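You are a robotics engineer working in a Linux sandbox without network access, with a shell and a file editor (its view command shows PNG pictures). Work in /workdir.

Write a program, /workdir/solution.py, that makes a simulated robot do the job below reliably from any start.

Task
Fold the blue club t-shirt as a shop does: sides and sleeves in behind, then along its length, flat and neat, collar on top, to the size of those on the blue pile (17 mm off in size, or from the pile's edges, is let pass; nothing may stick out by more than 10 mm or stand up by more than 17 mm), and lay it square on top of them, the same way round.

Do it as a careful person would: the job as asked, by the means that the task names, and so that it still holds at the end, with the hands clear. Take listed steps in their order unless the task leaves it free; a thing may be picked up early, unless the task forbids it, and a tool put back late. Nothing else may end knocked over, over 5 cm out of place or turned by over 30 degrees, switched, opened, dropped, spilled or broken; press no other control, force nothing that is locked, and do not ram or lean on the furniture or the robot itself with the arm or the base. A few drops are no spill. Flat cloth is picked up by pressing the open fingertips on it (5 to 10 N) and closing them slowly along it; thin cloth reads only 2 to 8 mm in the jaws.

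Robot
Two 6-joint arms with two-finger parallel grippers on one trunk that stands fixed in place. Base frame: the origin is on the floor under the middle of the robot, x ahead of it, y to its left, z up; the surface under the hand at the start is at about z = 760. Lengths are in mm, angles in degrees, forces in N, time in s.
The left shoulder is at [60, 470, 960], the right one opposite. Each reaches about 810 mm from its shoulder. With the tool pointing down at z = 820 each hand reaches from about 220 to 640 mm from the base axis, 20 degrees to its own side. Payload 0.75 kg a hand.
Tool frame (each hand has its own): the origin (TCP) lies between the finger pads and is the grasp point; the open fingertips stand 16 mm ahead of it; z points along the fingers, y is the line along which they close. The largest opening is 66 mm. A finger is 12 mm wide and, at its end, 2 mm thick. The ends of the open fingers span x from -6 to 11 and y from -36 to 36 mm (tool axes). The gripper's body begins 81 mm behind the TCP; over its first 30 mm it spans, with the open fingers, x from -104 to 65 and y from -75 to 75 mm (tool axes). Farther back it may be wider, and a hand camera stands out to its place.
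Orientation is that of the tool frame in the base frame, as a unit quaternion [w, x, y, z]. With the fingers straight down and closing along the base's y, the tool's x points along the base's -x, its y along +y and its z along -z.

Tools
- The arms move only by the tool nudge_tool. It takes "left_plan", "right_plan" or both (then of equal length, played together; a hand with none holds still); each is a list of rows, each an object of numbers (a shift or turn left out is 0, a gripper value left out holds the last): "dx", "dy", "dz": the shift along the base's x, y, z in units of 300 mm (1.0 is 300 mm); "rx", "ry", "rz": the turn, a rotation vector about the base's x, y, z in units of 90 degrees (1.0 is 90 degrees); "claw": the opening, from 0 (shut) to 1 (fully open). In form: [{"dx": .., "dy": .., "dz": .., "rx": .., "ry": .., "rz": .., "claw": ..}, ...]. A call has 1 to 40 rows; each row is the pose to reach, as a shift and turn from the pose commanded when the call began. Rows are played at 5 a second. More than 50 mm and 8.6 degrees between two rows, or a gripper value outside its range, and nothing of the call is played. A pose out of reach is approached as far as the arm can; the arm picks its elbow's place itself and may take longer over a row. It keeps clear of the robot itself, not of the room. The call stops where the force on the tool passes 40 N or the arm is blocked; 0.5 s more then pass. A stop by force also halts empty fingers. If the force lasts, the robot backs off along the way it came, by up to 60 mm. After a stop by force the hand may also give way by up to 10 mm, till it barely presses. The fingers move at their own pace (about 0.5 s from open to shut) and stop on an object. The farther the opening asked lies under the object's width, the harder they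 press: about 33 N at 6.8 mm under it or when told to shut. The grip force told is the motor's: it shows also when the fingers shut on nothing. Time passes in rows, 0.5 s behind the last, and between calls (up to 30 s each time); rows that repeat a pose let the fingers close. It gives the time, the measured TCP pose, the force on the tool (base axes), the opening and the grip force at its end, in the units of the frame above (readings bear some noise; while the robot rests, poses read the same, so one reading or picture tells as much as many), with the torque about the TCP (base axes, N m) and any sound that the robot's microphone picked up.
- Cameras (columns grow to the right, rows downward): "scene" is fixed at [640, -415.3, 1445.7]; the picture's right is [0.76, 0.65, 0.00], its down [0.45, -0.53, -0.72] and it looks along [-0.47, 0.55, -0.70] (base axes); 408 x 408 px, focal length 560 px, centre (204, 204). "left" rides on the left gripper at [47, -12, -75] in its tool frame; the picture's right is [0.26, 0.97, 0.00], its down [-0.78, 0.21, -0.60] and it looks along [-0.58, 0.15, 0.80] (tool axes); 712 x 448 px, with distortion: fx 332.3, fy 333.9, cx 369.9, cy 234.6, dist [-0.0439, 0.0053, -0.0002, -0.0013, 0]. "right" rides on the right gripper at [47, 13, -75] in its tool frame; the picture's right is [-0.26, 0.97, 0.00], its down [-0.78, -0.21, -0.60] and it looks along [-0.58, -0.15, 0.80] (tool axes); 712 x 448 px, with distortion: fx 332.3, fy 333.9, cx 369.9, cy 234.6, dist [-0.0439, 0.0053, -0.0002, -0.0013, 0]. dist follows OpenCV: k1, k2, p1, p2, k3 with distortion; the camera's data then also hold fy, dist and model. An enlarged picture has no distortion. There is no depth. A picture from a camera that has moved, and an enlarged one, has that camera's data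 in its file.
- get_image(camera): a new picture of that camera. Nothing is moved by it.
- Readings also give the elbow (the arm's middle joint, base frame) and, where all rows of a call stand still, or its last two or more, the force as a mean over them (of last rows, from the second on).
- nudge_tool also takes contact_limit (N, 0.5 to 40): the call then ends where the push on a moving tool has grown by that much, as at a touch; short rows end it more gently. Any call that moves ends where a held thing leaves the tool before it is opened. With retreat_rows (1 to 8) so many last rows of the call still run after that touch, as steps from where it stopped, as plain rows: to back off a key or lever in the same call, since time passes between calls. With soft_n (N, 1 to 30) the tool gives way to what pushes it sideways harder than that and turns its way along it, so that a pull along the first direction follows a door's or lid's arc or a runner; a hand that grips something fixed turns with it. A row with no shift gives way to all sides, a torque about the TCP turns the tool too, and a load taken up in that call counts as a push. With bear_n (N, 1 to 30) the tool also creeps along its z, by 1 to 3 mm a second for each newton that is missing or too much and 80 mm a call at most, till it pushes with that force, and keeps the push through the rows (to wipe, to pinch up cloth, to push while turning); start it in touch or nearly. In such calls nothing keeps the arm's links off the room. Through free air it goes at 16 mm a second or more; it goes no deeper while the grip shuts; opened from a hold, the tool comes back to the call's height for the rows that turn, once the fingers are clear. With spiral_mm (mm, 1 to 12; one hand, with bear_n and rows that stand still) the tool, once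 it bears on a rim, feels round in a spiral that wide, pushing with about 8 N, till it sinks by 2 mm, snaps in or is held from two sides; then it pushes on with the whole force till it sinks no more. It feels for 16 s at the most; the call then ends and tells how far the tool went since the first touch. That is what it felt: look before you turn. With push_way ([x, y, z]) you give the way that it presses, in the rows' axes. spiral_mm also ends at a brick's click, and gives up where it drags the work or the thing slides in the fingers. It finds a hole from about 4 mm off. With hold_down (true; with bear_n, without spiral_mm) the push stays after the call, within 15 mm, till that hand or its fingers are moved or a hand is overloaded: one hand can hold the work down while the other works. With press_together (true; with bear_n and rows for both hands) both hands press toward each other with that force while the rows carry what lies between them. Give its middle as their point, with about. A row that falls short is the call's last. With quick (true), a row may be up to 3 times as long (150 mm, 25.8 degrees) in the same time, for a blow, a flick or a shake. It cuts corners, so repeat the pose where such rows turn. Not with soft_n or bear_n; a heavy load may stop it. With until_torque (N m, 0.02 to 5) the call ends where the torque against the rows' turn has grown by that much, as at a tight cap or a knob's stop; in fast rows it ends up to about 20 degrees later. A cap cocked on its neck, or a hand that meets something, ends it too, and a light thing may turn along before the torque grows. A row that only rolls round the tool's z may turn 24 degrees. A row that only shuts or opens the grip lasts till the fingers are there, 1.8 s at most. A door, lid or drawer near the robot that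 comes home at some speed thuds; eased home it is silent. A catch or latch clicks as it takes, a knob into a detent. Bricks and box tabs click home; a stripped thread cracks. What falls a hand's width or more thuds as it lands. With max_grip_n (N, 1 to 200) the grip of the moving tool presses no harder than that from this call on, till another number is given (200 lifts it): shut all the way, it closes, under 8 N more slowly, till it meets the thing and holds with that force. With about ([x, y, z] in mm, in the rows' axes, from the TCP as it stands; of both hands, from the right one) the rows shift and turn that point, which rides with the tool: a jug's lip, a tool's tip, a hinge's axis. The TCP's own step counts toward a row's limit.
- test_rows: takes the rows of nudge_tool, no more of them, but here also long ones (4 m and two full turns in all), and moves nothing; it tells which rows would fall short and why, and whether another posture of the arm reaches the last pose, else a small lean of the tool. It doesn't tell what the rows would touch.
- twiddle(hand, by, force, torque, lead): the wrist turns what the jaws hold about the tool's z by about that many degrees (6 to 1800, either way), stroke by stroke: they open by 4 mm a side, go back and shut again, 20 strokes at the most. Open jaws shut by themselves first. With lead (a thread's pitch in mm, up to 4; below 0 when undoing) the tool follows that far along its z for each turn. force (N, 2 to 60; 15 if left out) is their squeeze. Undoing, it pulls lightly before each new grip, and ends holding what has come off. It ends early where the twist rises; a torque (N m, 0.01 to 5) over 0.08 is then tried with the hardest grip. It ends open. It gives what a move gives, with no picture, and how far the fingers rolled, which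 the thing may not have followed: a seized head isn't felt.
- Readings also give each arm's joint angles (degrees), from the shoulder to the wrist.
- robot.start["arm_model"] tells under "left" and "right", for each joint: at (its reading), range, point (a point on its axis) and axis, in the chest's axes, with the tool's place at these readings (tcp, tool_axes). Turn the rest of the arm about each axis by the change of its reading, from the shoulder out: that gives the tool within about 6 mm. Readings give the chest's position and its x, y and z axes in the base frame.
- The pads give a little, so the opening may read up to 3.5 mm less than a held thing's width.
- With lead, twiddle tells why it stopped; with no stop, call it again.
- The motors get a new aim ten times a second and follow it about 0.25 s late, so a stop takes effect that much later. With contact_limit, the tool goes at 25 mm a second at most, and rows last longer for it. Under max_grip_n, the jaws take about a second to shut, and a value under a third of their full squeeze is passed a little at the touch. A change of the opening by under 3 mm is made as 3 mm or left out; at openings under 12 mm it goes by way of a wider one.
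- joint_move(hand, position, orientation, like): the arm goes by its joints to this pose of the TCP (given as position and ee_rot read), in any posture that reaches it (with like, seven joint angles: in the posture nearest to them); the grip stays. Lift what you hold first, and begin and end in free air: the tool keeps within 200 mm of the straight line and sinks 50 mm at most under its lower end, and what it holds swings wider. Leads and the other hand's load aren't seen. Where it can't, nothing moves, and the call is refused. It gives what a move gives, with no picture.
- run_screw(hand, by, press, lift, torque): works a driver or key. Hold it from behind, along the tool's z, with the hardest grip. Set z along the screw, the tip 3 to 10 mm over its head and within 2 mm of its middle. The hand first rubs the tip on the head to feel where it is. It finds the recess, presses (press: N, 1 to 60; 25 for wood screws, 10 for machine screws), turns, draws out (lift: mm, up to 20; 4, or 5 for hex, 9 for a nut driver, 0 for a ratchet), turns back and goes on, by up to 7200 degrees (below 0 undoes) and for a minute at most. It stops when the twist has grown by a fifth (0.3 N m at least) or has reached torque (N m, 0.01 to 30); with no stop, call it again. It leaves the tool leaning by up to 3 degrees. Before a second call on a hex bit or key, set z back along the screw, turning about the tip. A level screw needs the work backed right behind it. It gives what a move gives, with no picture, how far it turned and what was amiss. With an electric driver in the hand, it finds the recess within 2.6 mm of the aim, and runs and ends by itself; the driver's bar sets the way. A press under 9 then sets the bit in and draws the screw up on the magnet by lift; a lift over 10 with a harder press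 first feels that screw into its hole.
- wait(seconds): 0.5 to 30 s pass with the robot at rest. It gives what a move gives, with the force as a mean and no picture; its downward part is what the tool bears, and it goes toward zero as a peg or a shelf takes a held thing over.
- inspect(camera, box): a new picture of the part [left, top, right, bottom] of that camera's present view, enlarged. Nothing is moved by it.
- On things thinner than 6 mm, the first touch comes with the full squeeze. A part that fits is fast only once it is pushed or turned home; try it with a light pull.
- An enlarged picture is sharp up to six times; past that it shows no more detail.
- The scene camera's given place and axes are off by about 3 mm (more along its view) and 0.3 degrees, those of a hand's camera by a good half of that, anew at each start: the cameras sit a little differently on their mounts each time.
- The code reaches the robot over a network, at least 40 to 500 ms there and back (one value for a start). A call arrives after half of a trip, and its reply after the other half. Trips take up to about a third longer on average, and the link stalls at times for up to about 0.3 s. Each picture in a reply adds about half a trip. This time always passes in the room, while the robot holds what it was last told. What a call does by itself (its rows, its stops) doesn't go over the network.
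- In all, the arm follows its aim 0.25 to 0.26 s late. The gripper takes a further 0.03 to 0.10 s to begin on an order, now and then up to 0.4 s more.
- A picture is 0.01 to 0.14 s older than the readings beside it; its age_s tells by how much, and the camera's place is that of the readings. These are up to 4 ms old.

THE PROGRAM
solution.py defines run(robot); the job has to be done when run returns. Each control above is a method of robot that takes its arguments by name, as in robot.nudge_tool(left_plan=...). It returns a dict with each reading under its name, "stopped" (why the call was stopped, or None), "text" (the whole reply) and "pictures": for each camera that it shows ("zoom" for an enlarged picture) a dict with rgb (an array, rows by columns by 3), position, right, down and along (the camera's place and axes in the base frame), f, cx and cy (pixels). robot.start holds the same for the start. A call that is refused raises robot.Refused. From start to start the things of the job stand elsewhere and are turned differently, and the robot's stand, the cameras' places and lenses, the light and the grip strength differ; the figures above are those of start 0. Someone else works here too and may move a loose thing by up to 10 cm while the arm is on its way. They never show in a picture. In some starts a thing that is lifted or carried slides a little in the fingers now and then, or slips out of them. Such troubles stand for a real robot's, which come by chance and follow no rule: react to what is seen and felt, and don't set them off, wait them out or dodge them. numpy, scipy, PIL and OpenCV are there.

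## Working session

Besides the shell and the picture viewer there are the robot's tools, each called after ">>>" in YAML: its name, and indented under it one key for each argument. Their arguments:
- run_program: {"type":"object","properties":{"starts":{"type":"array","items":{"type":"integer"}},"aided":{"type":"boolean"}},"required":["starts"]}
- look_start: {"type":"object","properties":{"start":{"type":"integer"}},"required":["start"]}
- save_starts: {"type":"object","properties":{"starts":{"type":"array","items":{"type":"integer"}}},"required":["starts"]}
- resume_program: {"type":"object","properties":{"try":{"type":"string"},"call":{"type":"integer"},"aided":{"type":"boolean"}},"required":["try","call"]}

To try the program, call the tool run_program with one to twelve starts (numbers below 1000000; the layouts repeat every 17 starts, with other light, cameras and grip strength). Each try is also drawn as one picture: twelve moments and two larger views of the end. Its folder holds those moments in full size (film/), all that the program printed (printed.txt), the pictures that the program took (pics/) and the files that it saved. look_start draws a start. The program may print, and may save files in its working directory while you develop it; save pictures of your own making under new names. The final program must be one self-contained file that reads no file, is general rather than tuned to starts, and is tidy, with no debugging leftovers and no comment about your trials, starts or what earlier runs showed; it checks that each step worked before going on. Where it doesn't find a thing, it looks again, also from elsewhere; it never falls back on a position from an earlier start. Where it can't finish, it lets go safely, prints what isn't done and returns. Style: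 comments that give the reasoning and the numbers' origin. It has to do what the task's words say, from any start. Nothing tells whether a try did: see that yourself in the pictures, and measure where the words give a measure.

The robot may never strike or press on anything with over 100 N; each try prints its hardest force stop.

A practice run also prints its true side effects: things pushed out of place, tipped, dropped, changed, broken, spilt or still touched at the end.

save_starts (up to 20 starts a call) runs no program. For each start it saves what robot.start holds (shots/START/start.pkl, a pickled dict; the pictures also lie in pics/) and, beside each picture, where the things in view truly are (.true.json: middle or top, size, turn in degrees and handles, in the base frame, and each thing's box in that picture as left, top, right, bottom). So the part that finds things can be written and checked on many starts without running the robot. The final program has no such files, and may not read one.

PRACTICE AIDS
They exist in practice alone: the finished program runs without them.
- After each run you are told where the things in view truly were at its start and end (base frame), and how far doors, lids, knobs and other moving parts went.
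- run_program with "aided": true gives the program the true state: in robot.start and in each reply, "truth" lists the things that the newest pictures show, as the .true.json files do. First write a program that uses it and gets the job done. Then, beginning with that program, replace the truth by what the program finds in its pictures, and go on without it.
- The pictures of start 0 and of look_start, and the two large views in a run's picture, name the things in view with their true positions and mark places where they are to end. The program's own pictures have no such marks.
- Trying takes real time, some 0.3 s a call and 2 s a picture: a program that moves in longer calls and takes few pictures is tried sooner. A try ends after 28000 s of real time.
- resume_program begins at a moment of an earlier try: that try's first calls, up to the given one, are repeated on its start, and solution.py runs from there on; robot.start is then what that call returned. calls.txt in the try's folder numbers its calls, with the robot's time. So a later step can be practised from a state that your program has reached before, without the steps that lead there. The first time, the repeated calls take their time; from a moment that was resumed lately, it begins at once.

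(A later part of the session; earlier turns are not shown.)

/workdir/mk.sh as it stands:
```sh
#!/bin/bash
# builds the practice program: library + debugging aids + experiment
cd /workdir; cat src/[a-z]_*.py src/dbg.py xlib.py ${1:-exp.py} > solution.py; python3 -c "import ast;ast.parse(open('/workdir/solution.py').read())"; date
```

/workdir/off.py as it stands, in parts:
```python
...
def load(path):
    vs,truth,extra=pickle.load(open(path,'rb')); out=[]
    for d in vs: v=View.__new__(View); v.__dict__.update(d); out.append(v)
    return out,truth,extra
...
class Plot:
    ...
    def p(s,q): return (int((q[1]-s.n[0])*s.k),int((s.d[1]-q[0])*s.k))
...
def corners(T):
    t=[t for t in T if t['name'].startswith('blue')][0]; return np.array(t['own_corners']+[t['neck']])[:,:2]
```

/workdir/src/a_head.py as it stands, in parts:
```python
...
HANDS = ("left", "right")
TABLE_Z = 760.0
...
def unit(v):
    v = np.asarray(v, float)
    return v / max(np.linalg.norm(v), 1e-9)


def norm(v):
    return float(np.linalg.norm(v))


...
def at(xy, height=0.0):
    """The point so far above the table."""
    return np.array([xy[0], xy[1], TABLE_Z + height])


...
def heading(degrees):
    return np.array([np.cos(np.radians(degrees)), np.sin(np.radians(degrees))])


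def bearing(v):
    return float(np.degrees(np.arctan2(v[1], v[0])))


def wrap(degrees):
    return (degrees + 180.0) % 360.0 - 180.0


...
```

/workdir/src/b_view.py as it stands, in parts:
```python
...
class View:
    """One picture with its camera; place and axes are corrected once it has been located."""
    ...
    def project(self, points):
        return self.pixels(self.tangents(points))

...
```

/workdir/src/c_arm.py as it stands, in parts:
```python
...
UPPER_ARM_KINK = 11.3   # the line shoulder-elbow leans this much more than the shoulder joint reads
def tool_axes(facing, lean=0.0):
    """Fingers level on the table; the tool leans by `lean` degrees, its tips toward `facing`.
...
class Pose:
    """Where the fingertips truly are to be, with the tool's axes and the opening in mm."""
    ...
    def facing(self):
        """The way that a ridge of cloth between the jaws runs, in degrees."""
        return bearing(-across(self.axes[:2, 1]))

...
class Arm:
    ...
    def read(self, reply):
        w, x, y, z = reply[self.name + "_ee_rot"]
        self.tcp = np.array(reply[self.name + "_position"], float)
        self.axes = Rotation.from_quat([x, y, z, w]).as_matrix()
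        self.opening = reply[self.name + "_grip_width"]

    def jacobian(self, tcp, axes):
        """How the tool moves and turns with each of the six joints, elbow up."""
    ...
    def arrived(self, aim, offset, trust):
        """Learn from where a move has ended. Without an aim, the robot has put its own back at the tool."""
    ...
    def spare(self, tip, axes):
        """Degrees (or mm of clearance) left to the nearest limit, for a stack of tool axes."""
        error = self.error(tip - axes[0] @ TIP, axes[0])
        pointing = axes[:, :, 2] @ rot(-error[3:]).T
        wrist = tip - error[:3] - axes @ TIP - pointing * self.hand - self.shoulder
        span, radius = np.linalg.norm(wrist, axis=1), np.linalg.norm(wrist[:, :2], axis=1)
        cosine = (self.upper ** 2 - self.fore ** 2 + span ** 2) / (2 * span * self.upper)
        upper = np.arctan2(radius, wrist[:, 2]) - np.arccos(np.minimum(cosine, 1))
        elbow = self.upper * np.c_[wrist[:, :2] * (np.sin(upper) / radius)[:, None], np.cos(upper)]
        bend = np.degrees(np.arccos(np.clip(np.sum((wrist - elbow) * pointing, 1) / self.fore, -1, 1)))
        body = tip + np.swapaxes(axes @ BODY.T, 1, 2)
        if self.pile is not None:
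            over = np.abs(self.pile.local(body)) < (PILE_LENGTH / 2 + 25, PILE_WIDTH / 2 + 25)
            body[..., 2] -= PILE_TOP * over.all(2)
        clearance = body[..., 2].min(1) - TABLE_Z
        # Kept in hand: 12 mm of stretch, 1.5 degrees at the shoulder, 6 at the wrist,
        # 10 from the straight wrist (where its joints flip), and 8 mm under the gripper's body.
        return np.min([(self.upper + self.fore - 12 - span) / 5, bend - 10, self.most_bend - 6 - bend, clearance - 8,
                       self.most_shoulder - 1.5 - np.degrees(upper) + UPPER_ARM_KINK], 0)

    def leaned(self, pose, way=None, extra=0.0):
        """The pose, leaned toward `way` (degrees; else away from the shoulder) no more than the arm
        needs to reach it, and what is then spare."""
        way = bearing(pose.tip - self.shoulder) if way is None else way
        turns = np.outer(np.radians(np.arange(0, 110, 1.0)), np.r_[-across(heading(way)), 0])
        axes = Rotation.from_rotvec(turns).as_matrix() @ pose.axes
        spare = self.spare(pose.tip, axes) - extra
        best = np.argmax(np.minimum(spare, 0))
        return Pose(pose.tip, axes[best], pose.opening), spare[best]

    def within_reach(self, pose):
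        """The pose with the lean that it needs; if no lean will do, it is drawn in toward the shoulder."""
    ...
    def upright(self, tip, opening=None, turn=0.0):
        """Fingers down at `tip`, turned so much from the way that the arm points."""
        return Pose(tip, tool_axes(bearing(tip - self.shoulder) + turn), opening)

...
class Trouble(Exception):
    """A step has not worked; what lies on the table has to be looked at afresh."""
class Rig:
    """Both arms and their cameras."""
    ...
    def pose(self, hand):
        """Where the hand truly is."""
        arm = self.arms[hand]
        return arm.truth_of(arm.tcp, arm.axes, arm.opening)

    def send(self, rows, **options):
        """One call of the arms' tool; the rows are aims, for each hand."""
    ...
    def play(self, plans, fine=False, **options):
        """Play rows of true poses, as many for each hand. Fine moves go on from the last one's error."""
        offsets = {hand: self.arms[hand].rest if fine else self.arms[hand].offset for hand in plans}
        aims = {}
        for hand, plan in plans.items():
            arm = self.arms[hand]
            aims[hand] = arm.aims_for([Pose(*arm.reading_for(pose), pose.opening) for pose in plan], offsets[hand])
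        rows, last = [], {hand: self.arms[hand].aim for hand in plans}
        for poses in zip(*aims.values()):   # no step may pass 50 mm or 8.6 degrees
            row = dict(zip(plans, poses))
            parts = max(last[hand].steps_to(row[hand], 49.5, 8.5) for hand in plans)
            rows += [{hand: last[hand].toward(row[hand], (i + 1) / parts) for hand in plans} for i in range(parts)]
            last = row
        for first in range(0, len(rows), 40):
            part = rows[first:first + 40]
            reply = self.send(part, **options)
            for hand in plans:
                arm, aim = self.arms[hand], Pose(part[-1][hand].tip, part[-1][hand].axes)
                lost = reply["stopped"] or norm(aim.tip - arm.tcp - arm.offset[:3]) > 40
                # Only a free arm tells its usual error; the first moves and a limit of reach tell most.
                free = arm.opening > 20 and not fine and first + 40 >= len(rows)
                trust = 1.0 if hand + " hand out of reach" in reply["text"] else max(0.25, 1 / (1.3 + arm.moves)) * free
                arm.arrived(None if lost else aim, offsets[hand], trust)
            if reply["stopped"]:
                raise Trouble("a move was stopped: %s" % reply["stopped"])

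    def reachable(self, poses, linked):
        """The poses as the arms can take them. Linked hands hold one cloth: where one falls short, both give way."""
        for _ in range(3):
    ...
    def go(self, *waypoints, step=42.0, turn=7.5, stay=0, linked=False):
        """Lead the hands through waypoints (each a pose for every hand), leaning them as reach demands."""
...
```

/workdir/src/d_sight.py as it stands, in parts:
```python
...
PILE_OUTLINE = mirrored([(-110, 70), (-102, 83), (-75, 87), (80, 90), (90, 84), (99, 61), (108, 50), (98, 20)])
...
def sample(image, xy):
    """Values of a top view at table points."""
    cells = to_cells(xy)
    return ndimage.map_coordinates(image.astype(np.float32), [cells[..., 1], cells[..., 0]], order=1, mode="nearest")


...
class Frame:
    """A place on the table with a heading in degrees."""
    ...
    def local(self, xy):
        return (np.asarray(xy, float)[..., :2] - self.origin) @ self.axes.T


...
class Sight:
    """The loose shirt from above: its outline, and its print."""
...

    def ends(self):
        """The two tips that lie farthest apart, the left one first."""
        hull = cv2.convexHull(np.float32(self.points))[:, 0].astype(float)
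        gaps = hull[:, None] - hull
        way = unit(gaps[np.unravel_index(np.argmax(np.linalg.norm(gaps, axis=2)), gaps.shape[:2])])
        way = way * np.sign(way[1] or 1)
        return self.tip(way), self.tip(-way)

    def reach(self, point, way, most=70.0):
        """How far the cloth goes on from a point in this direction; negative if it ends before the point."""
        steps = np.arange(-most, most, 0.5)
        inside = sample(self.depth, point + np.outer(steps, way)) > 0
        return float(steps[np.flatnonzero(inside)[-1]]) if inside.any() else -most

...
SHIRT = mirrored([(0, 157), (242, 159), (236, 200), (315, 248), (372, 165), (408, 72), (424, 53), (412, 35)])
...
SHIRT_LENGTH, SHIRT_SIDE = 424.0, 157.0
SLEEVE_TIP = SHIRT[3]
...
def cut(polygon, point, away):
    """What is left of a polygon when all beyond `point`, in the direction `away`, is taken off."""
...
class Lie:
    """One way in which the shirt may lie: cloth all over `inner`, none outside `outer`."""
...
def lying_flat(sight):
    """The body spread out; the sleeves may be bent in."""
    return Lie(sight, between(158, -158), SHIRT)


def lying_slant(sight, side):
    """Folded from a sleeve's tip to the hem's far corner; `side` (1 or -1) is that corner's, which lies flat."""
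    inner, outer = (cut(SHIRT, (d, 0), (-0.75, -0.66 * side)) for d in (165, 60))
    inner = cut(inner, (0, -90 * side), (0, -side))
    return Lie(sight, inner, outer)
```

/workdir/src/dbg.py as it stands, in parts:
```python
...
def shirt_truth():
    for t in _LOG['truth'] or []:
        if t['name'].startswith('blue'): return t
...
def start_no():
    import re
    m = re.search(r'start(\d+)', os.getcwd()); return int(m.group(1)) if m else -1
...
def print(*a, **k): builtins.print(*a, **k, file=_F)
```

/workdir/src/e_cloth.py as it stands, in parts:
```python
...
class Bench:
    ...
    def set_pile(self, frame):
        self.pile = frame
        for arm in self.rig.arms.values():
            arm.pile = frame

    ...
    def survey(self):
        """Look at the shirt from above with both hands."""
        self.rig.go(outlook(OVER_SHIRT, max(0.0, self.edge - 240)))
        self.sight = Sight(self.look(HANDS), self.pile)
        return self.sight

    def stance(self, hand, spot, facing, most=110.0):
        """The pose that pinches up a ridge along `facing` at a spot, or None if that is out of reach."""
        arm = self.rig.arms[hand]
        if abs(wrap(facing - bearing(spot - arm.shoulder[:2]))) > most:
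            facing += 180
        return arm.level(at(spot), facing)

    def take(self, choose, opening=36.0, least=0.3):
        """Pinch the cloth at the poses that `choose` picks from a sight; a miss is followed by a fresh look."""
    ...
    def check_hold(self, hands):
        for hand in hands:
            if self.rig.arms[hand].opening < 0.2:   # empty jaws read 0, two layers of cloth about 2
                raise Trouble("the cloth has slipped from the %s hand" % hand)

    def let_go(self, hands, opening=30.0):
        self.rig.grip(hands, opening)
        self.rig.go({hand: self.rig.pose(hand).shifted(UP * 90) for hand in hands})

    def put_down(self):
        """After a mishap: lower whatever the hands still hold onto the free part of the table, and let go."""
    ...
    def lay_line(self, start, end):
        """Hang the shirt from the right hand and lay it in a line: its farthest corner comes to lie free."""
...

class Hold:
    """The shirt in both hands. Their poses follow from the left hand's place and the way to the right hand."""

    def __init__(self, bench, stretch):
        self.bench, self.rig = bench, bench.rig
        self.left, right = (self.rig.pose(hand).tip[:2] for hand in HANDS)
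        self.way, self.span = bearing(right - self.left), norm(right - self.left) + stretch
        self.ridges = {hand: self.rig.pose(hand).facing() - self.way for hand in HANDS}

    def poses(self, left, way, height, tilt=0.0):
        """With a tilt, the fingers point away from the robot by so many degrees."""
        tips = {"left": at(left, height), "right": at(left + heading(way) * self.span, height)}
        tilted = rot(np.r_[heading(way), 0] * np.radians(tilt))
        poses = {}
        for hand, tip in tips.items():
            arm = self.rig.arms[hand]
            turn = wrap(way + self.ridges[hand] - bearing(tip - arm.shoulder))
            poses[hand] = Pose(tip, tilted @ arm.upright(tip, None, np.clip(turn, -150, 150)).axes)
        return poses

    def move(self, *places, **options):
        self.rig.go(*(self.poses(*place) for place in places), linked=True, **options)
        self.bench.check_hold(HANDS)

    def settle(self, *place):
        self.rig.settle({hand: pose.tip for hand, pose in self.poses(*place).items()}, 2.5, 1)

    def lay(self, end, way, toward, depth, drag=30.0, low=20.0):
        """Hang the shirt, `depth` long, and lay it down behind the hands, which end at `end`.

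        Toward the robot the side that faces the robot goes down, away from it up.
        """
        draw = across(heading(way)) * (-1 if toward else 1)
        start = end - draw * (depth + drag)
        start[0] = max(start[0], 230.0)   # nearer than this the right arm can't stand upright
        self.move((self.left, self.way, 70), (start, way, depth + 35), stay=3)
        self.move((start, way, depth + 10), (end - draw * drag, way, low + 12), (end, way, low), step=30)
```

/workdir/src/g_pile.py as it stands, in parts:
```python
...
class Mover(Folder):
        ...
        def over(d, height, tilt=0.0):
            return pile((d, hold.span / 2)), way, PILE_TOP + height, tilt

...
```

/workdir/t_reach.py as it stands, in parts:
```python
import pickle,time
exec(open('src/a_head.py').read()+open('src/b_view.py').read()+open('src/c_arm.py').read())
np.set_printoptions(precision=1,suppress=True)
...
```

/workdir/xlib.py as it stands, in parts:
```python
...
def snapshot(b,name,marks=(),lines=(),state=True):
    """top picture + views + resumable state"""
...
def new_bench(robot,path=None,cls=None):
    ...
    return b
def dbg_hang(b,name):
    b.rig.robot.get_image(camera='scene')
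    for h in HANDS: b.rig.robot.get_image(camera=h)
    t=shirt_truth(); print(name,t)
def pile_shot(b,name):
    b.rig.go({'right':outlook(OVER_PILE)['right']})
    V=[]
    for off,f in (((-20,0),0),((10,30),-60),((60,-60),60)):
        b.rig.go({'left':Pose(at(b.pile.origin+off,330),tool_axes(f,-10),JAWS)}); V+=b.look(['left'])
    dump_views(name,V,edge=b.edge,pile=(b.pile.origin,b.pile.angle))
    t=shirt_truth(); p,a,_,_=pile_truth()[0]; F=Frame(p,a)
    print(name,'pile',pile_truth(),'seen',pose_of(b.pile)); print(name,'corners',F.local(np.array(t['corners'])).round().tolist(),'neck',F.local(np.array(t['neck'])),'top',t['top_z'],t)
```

View /workdir/v/m.png

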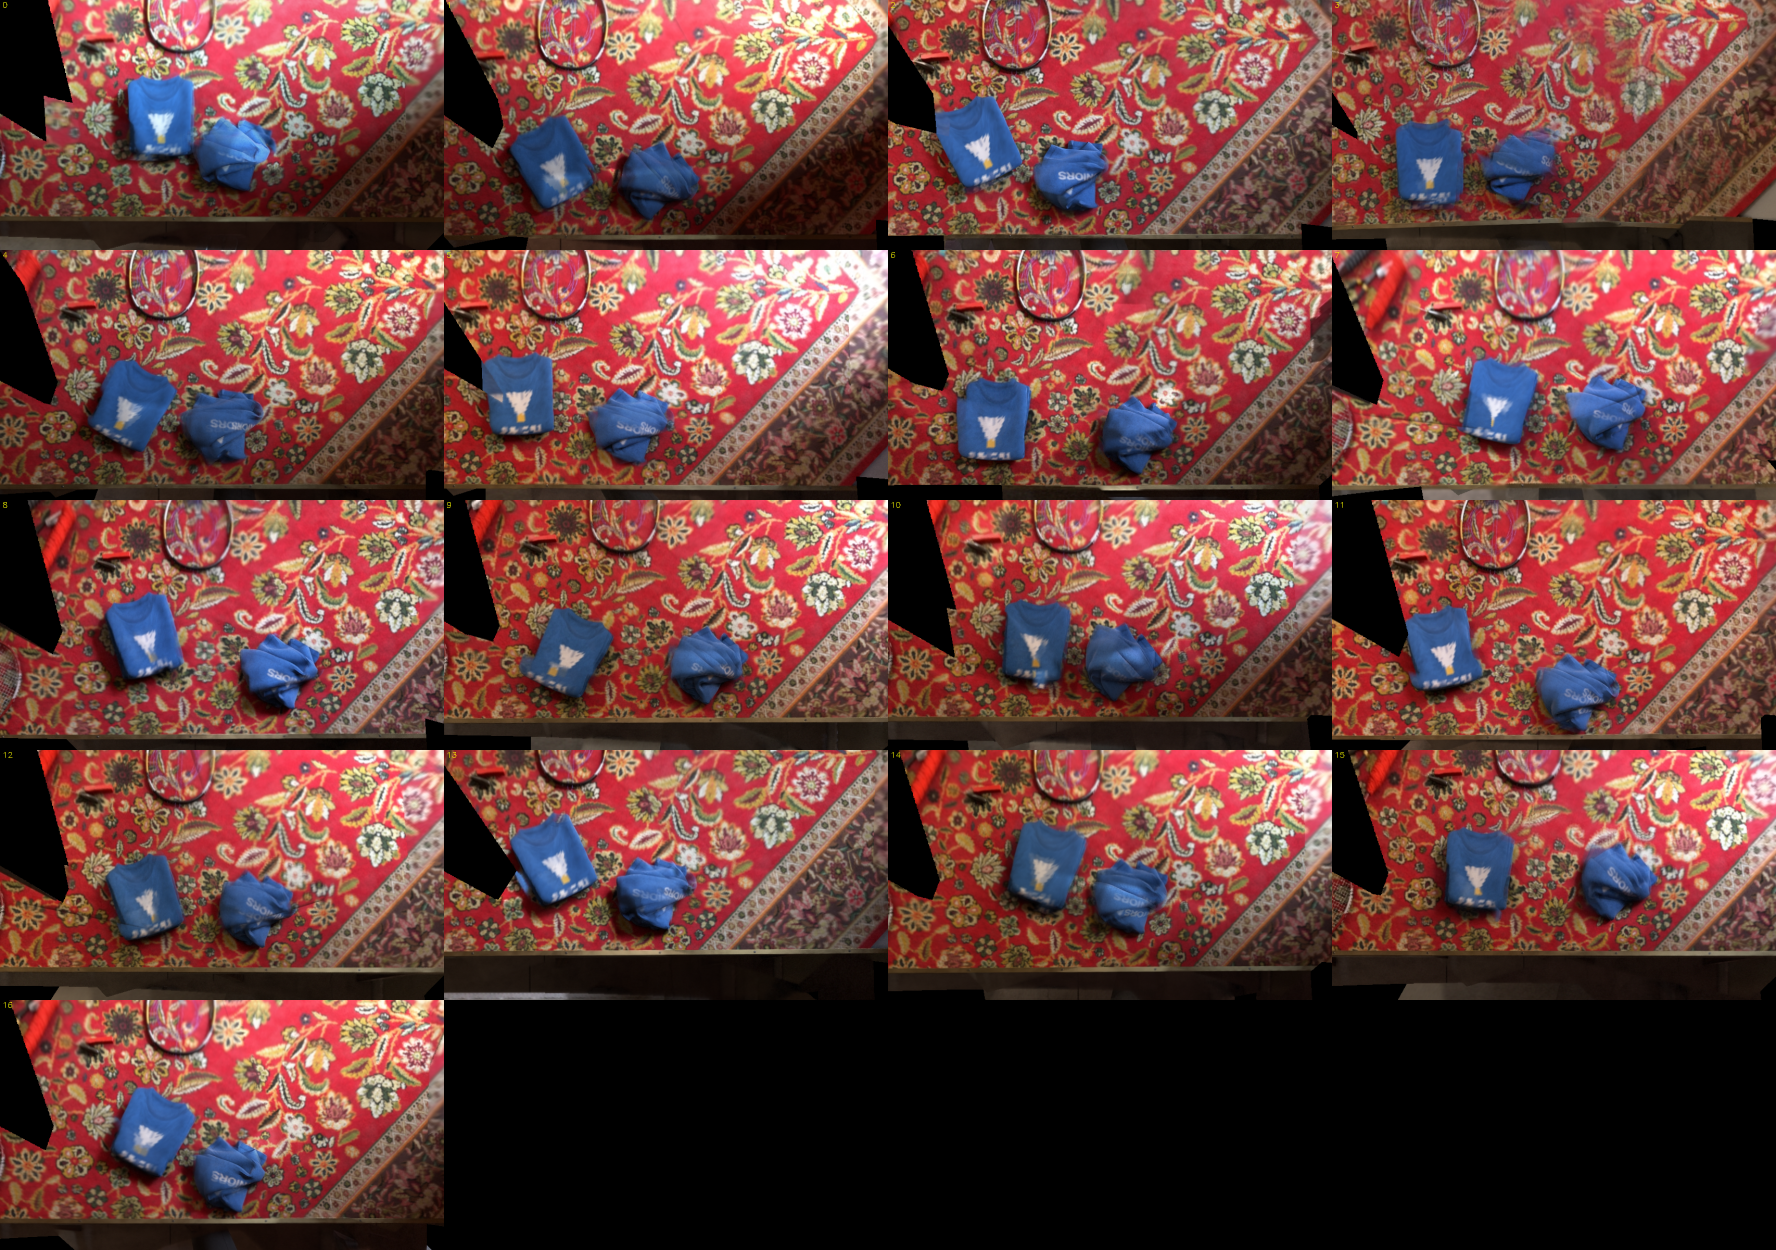

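```bash
cd /workdir && python3 - <<'E'
import re
s=open('src/c_arm.py').read()
old=s[s.index("        bend = np.degrees(np.arccos(np.clip(np.sum((wrist - elbow) * pointing"):s.index("        body = tip + np.swapaxes")]
new='''        forearm = (wrist - elbow) / self.fore
        pitch = np.c_[-wrist[:, 1], wrist[:, 0], 0 * radius] / radius[:, None]
        ahead, aside, under = (np.sum(pointing * axis, 1) for axis in (forearm, pitch, np.cross(pitch, forearm)))
        bend, roll = np.degrees([np.arctan2(np.hypot(aside, under), ahead), np.arctan2(np.abs(aside), under)])
'''
s=s.replace(old,new)
old=s[s.index("        # Kept in hand: 12 mm"):s.index("    def leaned(")]
new='''        # Kept in hand: 12 mm of stretch, 1.5 degrees at the shoulder, 6 at the wrist and 8 mm under the
        # gripper's body. Near the straight wrist, or bent upward from it, the forearm would roll over.
        return np.min([(self.upper + self.fore - 12 - span) / 5, self.most_bend - 6 - bend, clearance - 8,
                       self.most_shoulder - 1.5 - np.degrees(upper) + UPPER_ARM_KINK, bend - 16, 95 - roll], 0)

'''
s=s.replace(old,new)
s=s.replace('''        self.opening = reply[self.name + "_grip_width"]
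''','''        self.opening = reply[self.name + "_grip_width"]
        self.joints = reply[self.name + "_joint angles"]
''')
s=s.replace('''                arm.arrived(None if lost else aim, offsets[hand], trust)
            if reply["stopped"]:
                raise Trouble("a move was stopped: %s" % reply["stopped"])
''','''                arm.arrived(None if lost else aim, offsets[hand], trust)
                if lost:
                    trouble = reply["stopped"] or "the %s arm fell short" % hand
            if trouble:
                raise Trouble("a move has failed: %s" % trouble)
''').replace('''            reply = self.send(part, **options)
            for hand in plans:''','''            reply, trouble = self.send(part, **options), None
            for hand in plans:''')
open('src/c_arm.py','w').write(s)

s=open('src/e_cloth.py').read()
s=s[:s.index('class Hold:')]+'''class Hold:
    """The shirt in both hands. Moves are given in a frame that goes with the shirt, and the wrists turn with it.

    A place is (frame, d, n, height); each of the last three is one number, or one for each hand.
    """

    def __init__(self, bench, frame):
        self.bench, self.rig = bench, bench.rig
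        poses = [self.rig.pose(hand) for hand in HANDS]
        self.d, self.n = frame.local([pose.tip for pose in poses]).T
        self.ridges = [pose.facing() - frame.angle for pose in poses]

    def poses(self, frame, *place):
        poses = {}
        for hand, ridge, d, n, height in zip(HANDS, self.ridges, *(np.broadcast_to(value, 2) for value in place)):
            arm, tip = self.rig.arms[hand], at(frame((d, n)), height)
            turn = wrap(frame.angle + ridge - bearing(tip - arm.shoulder))
            poses[hand] = arm.upright(tip, None, np.clip(turn, -150, 150))
        return poses

    def move(self, *places, **options):
        self.rig.go(*(self.poses(*place) for place in places), linked=True, **options)
        self.bench.check_hold(HANDS)

    def release(self, *place, opening=34.0):
        """Open the fingers low on the cloth: as they part, they smooth out the ridge that they have held."""
        self.rig.settle({hand: pose.tip for hand, pose in self.poses(*place).items()}, 2.5, 1)
        print('DBG release', {h: self.rig.pose(h).tip - p.tip for h, p in self.poses(*place).items()})
        self.bench.let_go(HANDS, opening)
'''
open('src/e_cloth.py','w').write(s)

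s=open('src/d_sight.py').read()
s=s.replace('''    def ends(self):''','''    def corner(self, near, out):
        """The cloth's corner that points toward `out`, within 40 mm of `near`; None if there is no cloth."""
        points = self.points[np.linalg.norm(self.points - near, axis=1) < 40]
        points = points[sample(self.depth, points) > 3] if len(points) else points
        return points[np.argmax(points @ out)] + out * 4 if len(points) else None

    def ends(self):''')
s+='''


def lying_half(sight, side):
    """One side lies flat (`side`, 1 or -1); the other is folded in."""
    return Lie(sight, *(cut(outline, (0, -n * side), (0, -side)) for outline, n in ((between(158, -158), 70), (SHIRT, 125))))
'''
open('src/d_sight.py','w').write(s)
E
cat > src/f_fold.py <<'E'

# ---------------------------------------------------------------- spreading and folding

FITS = 0.07   # share of an outline that may differ from a known way of lying; wrong ones differ by 0.17 or more
HALF_WIDTH = 92.0
PACKET_LENGTH = 222.0


class Folder(Bench):

    def left_bound(self):
        """The y up to which the shirt may lie without touching the pile."""
        return min(self.pile(PILE_OUTLINE)[:, 1].min() - 30, 110.0)

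    def line_out(self, spot, leftward=False):
        """Lay the shirt in a line from the tip that `spot` picks."""
        def choose(sight):
            point, out = spot(sight)
            return {"right": self.stance("right", point, bearing(-out))}

        self.take(choose, 42.0)
        left, right = np.array([self.edge + 150, 20.0]), np.array([self.edge + 190, -530.0])
        self.lay_line(*((right, left) if leftward else (left, right)))
        self.survey()

    def open_out(self):
        """Take the line by both ends and lay it away from the robot, so that the collar comes near."""
        self.take(lambda sight: {hand: self.stance(hand, point, bearing(-out))
                                 for hand, (point, out) in zip(HANDS, sight.ends())})
        left, right = (self.rig.pose(hand).tip[:2] for hand in HANDS)
        lying, laid = Frame(left, bearing(right - left)), Frame((max(600.0, self.edge + 335), self.left_bound() - 10), -90)
        hold = Hold(self, lying)
        d, start = hold.d + (0, 10), max(-365, 230 - laid.origin[0])   # nearer than 230 no hand stands upright
        hold.move((lying, d, 0, 70), (laid, d, start, 370), stay=3)
        hold.move((laid, d, start, 345), (laid, d, -30, 32), (laid, d, 0, 20), step=30)
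        self.let_go(HANDS)
        self.survey()

    def side_spots(self, frame, side):
        """Where to pinch the hem's corner and the sleeve's tip on one side; None for one that isn't in its place."""
        spots = []
        for corner, out, inset in (((0, SHIRT_SIDE), (-0.7, 0.7), (12, -8)), (SLEEVE_TIP, (0.2, 0.98), (-3, -12))):
            corner, out, inset = (np.multiply(v, (1, side)) for v in (corner, out, inset))
            found = self.sight.corner(frame(corner), out @ frame.axes)
            spots.append(None if found is None or norm(found - frame(corner)) > 32 else found + inset @ frame.axes)
        return spots

    def side_stances(self, frame, side):
        """The left hand on the hem's corner and the right on the sleeve's tip."""
        return {hand: None if spot is None else self.stance(hand, spot, frame.angle)
                for hand, spot in zip(HANDS, self.side_spots(frame, side))}

    def known_lies(self):
        """The ways of lying that fit, each with a side that lies flat; those that give a face-down shirt first."""
        flat = lying_flat(self.sight)
        lies = [(lie, side) for side in (-1, 1) for lie in (flat, lying_slant(self.sight, side), lying_half(self.sight, side))]
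        print('DBG lies', [(round(float(l.misfit), 3), bool(l.front), round(l.frame.angle), s) for l, s in lies])
        lies = [(lie, side) for lie, side in lies if lie.misfit < FITS]
        return sorted(lies, key=lambda known: (known[0].front != (known[1] == 1), known[0].misfit))

    def side_hold(self):
        """A side that lies flat and that the hands reach without crossing, or None."""
        for lie, side in self.known_lies():
            if abs(wrap(lie.frame.angle + 90)) < 75 and None not in self.side_stances(lie.frame, side).values():
                return lie.frame, side
        return None

    def fold_near(self):
        """Hang the shirt by one side, lay it toward the robot, and turn that side back over it."""
        held = []

        def choose(sight):
            held[:] = self.side_hold() or (None, None)
            return self.side_stances(*held) if held[0] else {"left": None}

        self.take(choose, 34.0)
        lying, laid = held[0], Frame((max(self.edge + 117, 418.0), 15.0), -90)
        hold = Hold(self, lying)
        d, drop = hold.d - hold.d[0] + (12, 18), np.array([0, 87])
        print('DBG near hold', hold.d, hold.n, hold.ridges)
        between = Frame((lying((0, hold.n.mean())) + laid((0, 215))) / 2, -90 + wrap(lying.angle + 90) / 2)
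        hold.move((lying, hold.d, hold.n, 60), (between, d, (hold.n - hold.n.mean()) / 2, 250 + drop / 2),
                  (laid, d, (215, 275), 415 + drop), stay=3)
        hold.move((laid, d, (215, 275), 385 + drop), (laid, d, 185, 290 + drop), (laid, d, -70, 65 + drop),
                  (laid, d, (-125, -180), (40, 125)), step=25)
        end = (laid, d, (-48, 36), self.low)
        hold.move((laid, d, (-92, -85), (40, 95)), (laid, d, (-62, -5), (28, 55)), end, step=18)
        self.low = self.low
        hold.release(*end)
        self.survey()

    def near_fold(self, frame):
        """How far from the shirt's middle the near fold lies: at the hem, and at the sleeve's tip."""
        ds = np.arange(20.0, 380, 10)
        widths = [self.sight.reach(frame((d, -HALF_WIDTH)), -frame.axes[1], 45) + HALF_WIDTH for d in ds]
        return np.polyval(np.polyfit(ds, widths, 1), (12, 312))

    def fold_far(self):
        """Roll the far side over, low, till the strip is as wide as the pile."""
        self.take(lambda sight: self.side_stances(lying_half(sight, 1).frame, 1), 34.0)
        frame = lying_half(self.sight, 1).frame
        hold = Hold(self, frame)
        d, fold = hold.d + (-1, 4), 2 * HALF_WIDTH - self.near_fold(frame) + 5
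        print('DBG far', frame.origin, frame.angle, 'near fold', self.near_fold(frame), 'hold', hold.d, hold.n)
        flap = hold.n - fold
        path = [(frame, d, fold + flap * share, height) for share, height in
                ((0.9, (20, 30)), (0.45, (34, 65)), (0, (38, 78)), (-0.55, (30, 58)), (-1, self.low + np.array([0, 5])))]
        hold.move(*path, step=18)
        hold.release(*path[-1])
        self.survey()

    def strip(self, sight):
        """The frame of the shirt with both sides folded in."""
        outline = between(HALF_WIDTH, -HALF_WIDTH)
        frame = Lie(sight, outline, outline).frame
        return frame if abs(wrap(frame.angle + 90)) < 90 else Frame(frame((SHIRT_LENGTH - 10, 0)), frame.angle + 180)

    def fold_hem(self):
        """Lift the hem, draw the strip toward the middle of the table by it, and lay the hem on the shoulders."""
        def choose(sight):
            frame = self.strip(sight)
            spots = [frame((0, n)) for n in (-68, 68)]
            return {hand: self.stance(hand, spot + frame.axes[0] * (14 - sight.reach(spot, -frame.axes[0], 30)), frame.angle + 90)
                    for hand, spot in zip(HANDS, spots)}

        self.take(choose, self.hem_bite, 1.2)
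        lying = self.strip(self.sight)
        hold = Hold(self, lying)
        n = hold.n + (-2, 2)
        laid = Frame(lying((-220, 0)), lying.angle)
        print('DBG hem', lying.origin, lying.angle, 'hold', hold.d, hold.n, hold.ridges, 'laid', laid.origin)
        hold.move((lying, hold.d, n, 45), (lying, -25, n, 120), (laid, 100, n, 190), step=22, stay=1)
        dbg_hang(self, 'hemup')
        end = (laid, 362, n, self.low[1] + 12)
        hold.move(*((laid, d, n, height) for d, height in ((135, 175), (205, 145), (275, 105), (335, 62))), end, step=22)
        hold.release(*end, opening=self.hem_bite)
        self.survey()

    def spread(self):
        """Work the heap open till it lies face down with its near side folded in."""
        for round in range(8):
            try:
                if self.side_hold():
                    self.fold_near()
                    snapshot(self, 'near%d' % round)
                    lie = lying_half(self.sight, 1)
                    print('DBG half', lie.misfit, lie.front, self.near_fold(lie.frame))
                    if lie.misfit < FITS and not lie.front:
                        return
                    continue
                known = self.known_lies()
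                corner = self.side_spots(known[0][0].frame, known[0][1])[0] if known else None
                if corner is not None and self.stance("right", corner, 0):
                    self.line_out(lambda sight: (corner, unit(corner - sight.points.mean(0))), leftward=True)
                else:
                    self.line_out(lambda sight: sight.tip(heading(-90), 18))
                    self.line_out(lambda sight: sight.ends()[0])
                snapshot(self, 'line%d' % round, state=False)
                self.open_out()
                snapshot(self, 'open%d' % round)
            except Trouble as trouble:
                print('TROUBLE', trouble)
                self.put_down()
                self.survey()
                snapshot(self, 'trouble%d' % round, state=False)
        raise Trouble("the shirt could not be spread out")
E
python3 - <<'E'
s=open('/workdir/xlib.py').read()
s=s[:s.index('def dbg_hang')]+'''def zoom(b,name,p,half=230):
    v=View(b.rig.robot.start['pictures']['scene'],'scene') if 'scene' in b.rig.robot.start.get('pictures',{}) else View(b.rig.robot.get_image(camera='scene')['pictures']['scene'],'scene')
    c=v.project(np.array(p,float)); r=half*560/norm(np.array(p)-v.place)
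    c=np.clip(c,r,408-r) if r<204 else np.array([204,204]); r=min(r,204)
    im=b.rig.robot.inspect(camera='scene',box=[int(c[0]-r),int(c[1]-r),int(c[0]+r),int(c[1]+r)])['pictures']['zoom']['rgb']
    im=np.ascontiguousarray(np.asarray(im)[...,::-1]); cv2.putText(im,f"{start_no()} {name}",(4,im.shape[0]-8),0,0.8,(0,255,255),2); cv2.imwrite('z_'+name+'.png',im)
def dbg_hang(b,name,p=None,half=170):
    if p is None: p=np.mean([b.rig.pose(h).tip for h in HANDS],0); p[2]=(p[2]+TABLE_Z+20)/2
    zoom(b,name,p,half)
    t=shirt_truth()
    if t: print(name,'own',np.array(t['own_corners']+[t['neck']]).astype(int).tolist(),'top',t['top_z'],'w',[b.rig.arms[h].opening for h in HANDS])
'''+s[s.index('def pile_shot'):]
open('/workdir/xlib.py','w').write(s)
E
cat > exp.py <<'E'
def flip_test(b,opening,dg):
    s=b.sight; fr=b.last_strip
    # packet frame: origin at the fold end
    mid=np.array([fr.origin[0],s.points[:,1].mean()]); ax=fr.axes
    c=s.points.mean(0); loc=Frame(c,fr.angle); L=loc.local(s.points)
    lo,hi=np.percentile(L[:,0],[0.3,99.7]); nl,nh=np.percentile(L[np.abs(L[:,0])<60,1],[0.5,99.5])
    print('DBG packet',hi-lo,nh-nl,'ends y',loc((lo,0)),loc((hi,0)))
    P=Frame(loc((lo,(nl+nh)/2)),fr.angle); top=hi-lo
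    b.take(lambda sight:{h:b.stance(h,P((top-dg,n)),P.angle+90) for h,n in zip(HANDS,(-66,66))},opening,1.5)
    hold=Hold(b,P); n=hold.n+(-3,3); r=top-dg
    hold.move((P,hold.d-3,n,45),(P,r*0.7,n,125),(P,r*0.35,n,180),(P,15,n,225),step=20,stay=1); dbg_hang(b,'lift')
    Q=Frame((max(b.edge+20,320),-20),180); M=Frame((P.origin+Q.origin)/2,-135)
    hold.move((M,0,n,235),(Q,0,n,225),step=22,stay=3); dbg_hang(b,'hang')
    end=(Q,-(r-3),n,22)
    hold.move((Q,0,n,r+8),(Q,-0.35*r,n,0.88*r),(Q,-0.7*r,n,0.58*r),(Q,-0.92*r,n,50),end,step=18); dbg_hang(b,'down',at(Q((-110,0)),20))
    hold.release(*end,opening=opening); b.survey(); snapshot(b,'flipped',state=False); dbg_hang(b,'flipped',at(Q((-110,0)),20))
def run(robot):
    b=new_bench(robot,cls=Mover); k=start_no()
    b.low=np.array((7,11)) if k%2 else np.array((14,20)); b.hem_bite=36 if k%4<2 else 46
    try:
        b.spread()
        dbg_hang(b,'near',at((470,-180),10),240)
        b.fold_far(); snapshot(b,'strip'); dbg_hang(b,'strip',at((430,-180),10),240)
        b.last_strip=b.strip(b.sight)
        b.fold_hem(); snapshot(b,'packet'); dbg_hang(b,'packet',at((430,-80),20))
        flip_test(b,58 if k%3 else 46,46)
    except Trouble as e:
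        print('TROUBLE',e); b.put_down(); b.survey(); snapshot(b,'trouble')
E
./mk.sh; cat > t8.py <<'E'
from off import *
for f in ['runs/024_start3/s3.views','runs/024_start12/s3.views','runs/024_start15/s3.views','runs/024_start12/s5.views','runs/024_start12/s4.views']:
    V,T,e=load(f); st=pickle.load(open('shots/0/start.pkl','rb'))
    class R: start=st
    b=Folder.__new__(Folder); b.rig=Rig(R); b.edge=e['edge']; b.set_pile(Frame(*e['pile'])); b.sight=Sight(V,b.pile)
    t=time.time(); h=b.side_hold(); print(f,time.time()-t,h and (h[0].origin,h[0].angle,h[1]))
    if h: print(b.side_spots(*h),{k:(p.facing(),np.degrees(np.arccos(-p.axes[2,2]))) for k,p in b.side_stances(*h).items()},corners(T))
for hgt in (0,45,100,200,300,400,500):
    a=b.rig.arms['left']; print(hgt,[round(norm((a.within_reach(Pose(at((60+900*.8,470-900*.6),hgt),tool_axes(f))).tip-a.shoulder)[:2])) for f in (-37,50)])
E
python3 t8.py
```

```text
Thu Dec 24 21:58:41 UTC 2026
DBG lies [(0.273, False, 283, -1), (0.001, False, 217, -1), (0.156, False, 282, -1), (0.273, False, 283, 1), (0.177, False, 346, 1), (0.176, False, 93, 1)]
runs/024_start3/s3.views 5.943496227264404 (array([735.7, -43. ]), 216.69415230794525, -1)
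[array([609.2,  56.3]), array([342.6, -47.2])] {'left': (-76.36279487284168, np.float64(42.0)), 'right': (36.69415230794527, np.float64(0.0))} [[ 417. -145.]
 [ 618.   73.]
 [ 334.  -49.]
 [ 618. -432.]
 [ 418. -296.]]
DBG lies [(0.247, True, 74, -1), (0.199, True, 7, -1), (0.216, True, 256, -1), (0.247, True, 74, 1), (0.001, True, 138, 1), (0.212, False, 271, 1)]
runs/024_start12/s3.views 5.723294258117676 None
DBG lies [(0.177, False, 269, -1), (0.111, False, 204, -1), (0.196, False, 93, -1), (0.177, False, 269, 1), (0.084, False, 145, 1), (0.216, False, 260, 1)]
runs/024_start15/s3.views 5.647312641143799 None
DBG lies [(0.134, True, 99, -1), (0.165, True, 92, -1), (0.038, True, 95, -1), (0.134, True, 99, 1), (0.319, True, 152, 1), (0.103, True, 273, 1)]
runs/024_start12/s5.views 5.735752820968628 None
DBG lies [(0.005, True, 91, -1), (0.308, True, 91, -1), (0.211, True, 273, -1), (0.005, True, 91, 1), (0.378, True, 239, 1), (0.197, True, 267, 1)]
runs/024_start12/s4.views 5.815308332443237 None
0 [741, 696]
45 [765, 765]
100 [783, 780]
200 [789, 789]
300 [780, 783]
400 [762, 765]
500 [729, 729]
```

```bash
cd /workdir && sed -i 's/self.stance(hand, spot, frame.angle)$/self.stance(hand, spot, frame.angle, 90)/; s/frame.angle + 90)$/frame.angle + 90, 90)/' src/f_fold.py && sed -i 's/P.angle+90) for/P.angle+90,90) for/' exp.py && grep -n "stance(" src/f_fold.py exp.py | cut -c1-200 && ./mk.sh
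```

```text
src/f_fold.py:19:            return {"right": self.stance("right", point, bearing(-out))}
src/f_fold.py:28:        self.take(lambda sight: {hand: self.stance(hand, point, bearing(-out))
src/f_fold.py:50:        return {hand: None if spot is None else self.stance(hand, spot, frame.angle, 90)
src/f_fold.py:123:            return {hand: self.stance(hand, spot + frame.axes[0] * (14 - sight.reach(spot, -frame.axes[0], 30)), frame.angle + 90, 90)
src/f_fold.py:153:                if corner is not None and self.stance("right", corner, 0):
exp.py:9:    b.take(lambda sight:{h:b.stance(h,P((top-dg,n)),P.angle+90,90) for h,n in zip(HANDS,(-66,66))},opening,1.5)
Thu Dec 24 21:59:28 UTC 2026
```

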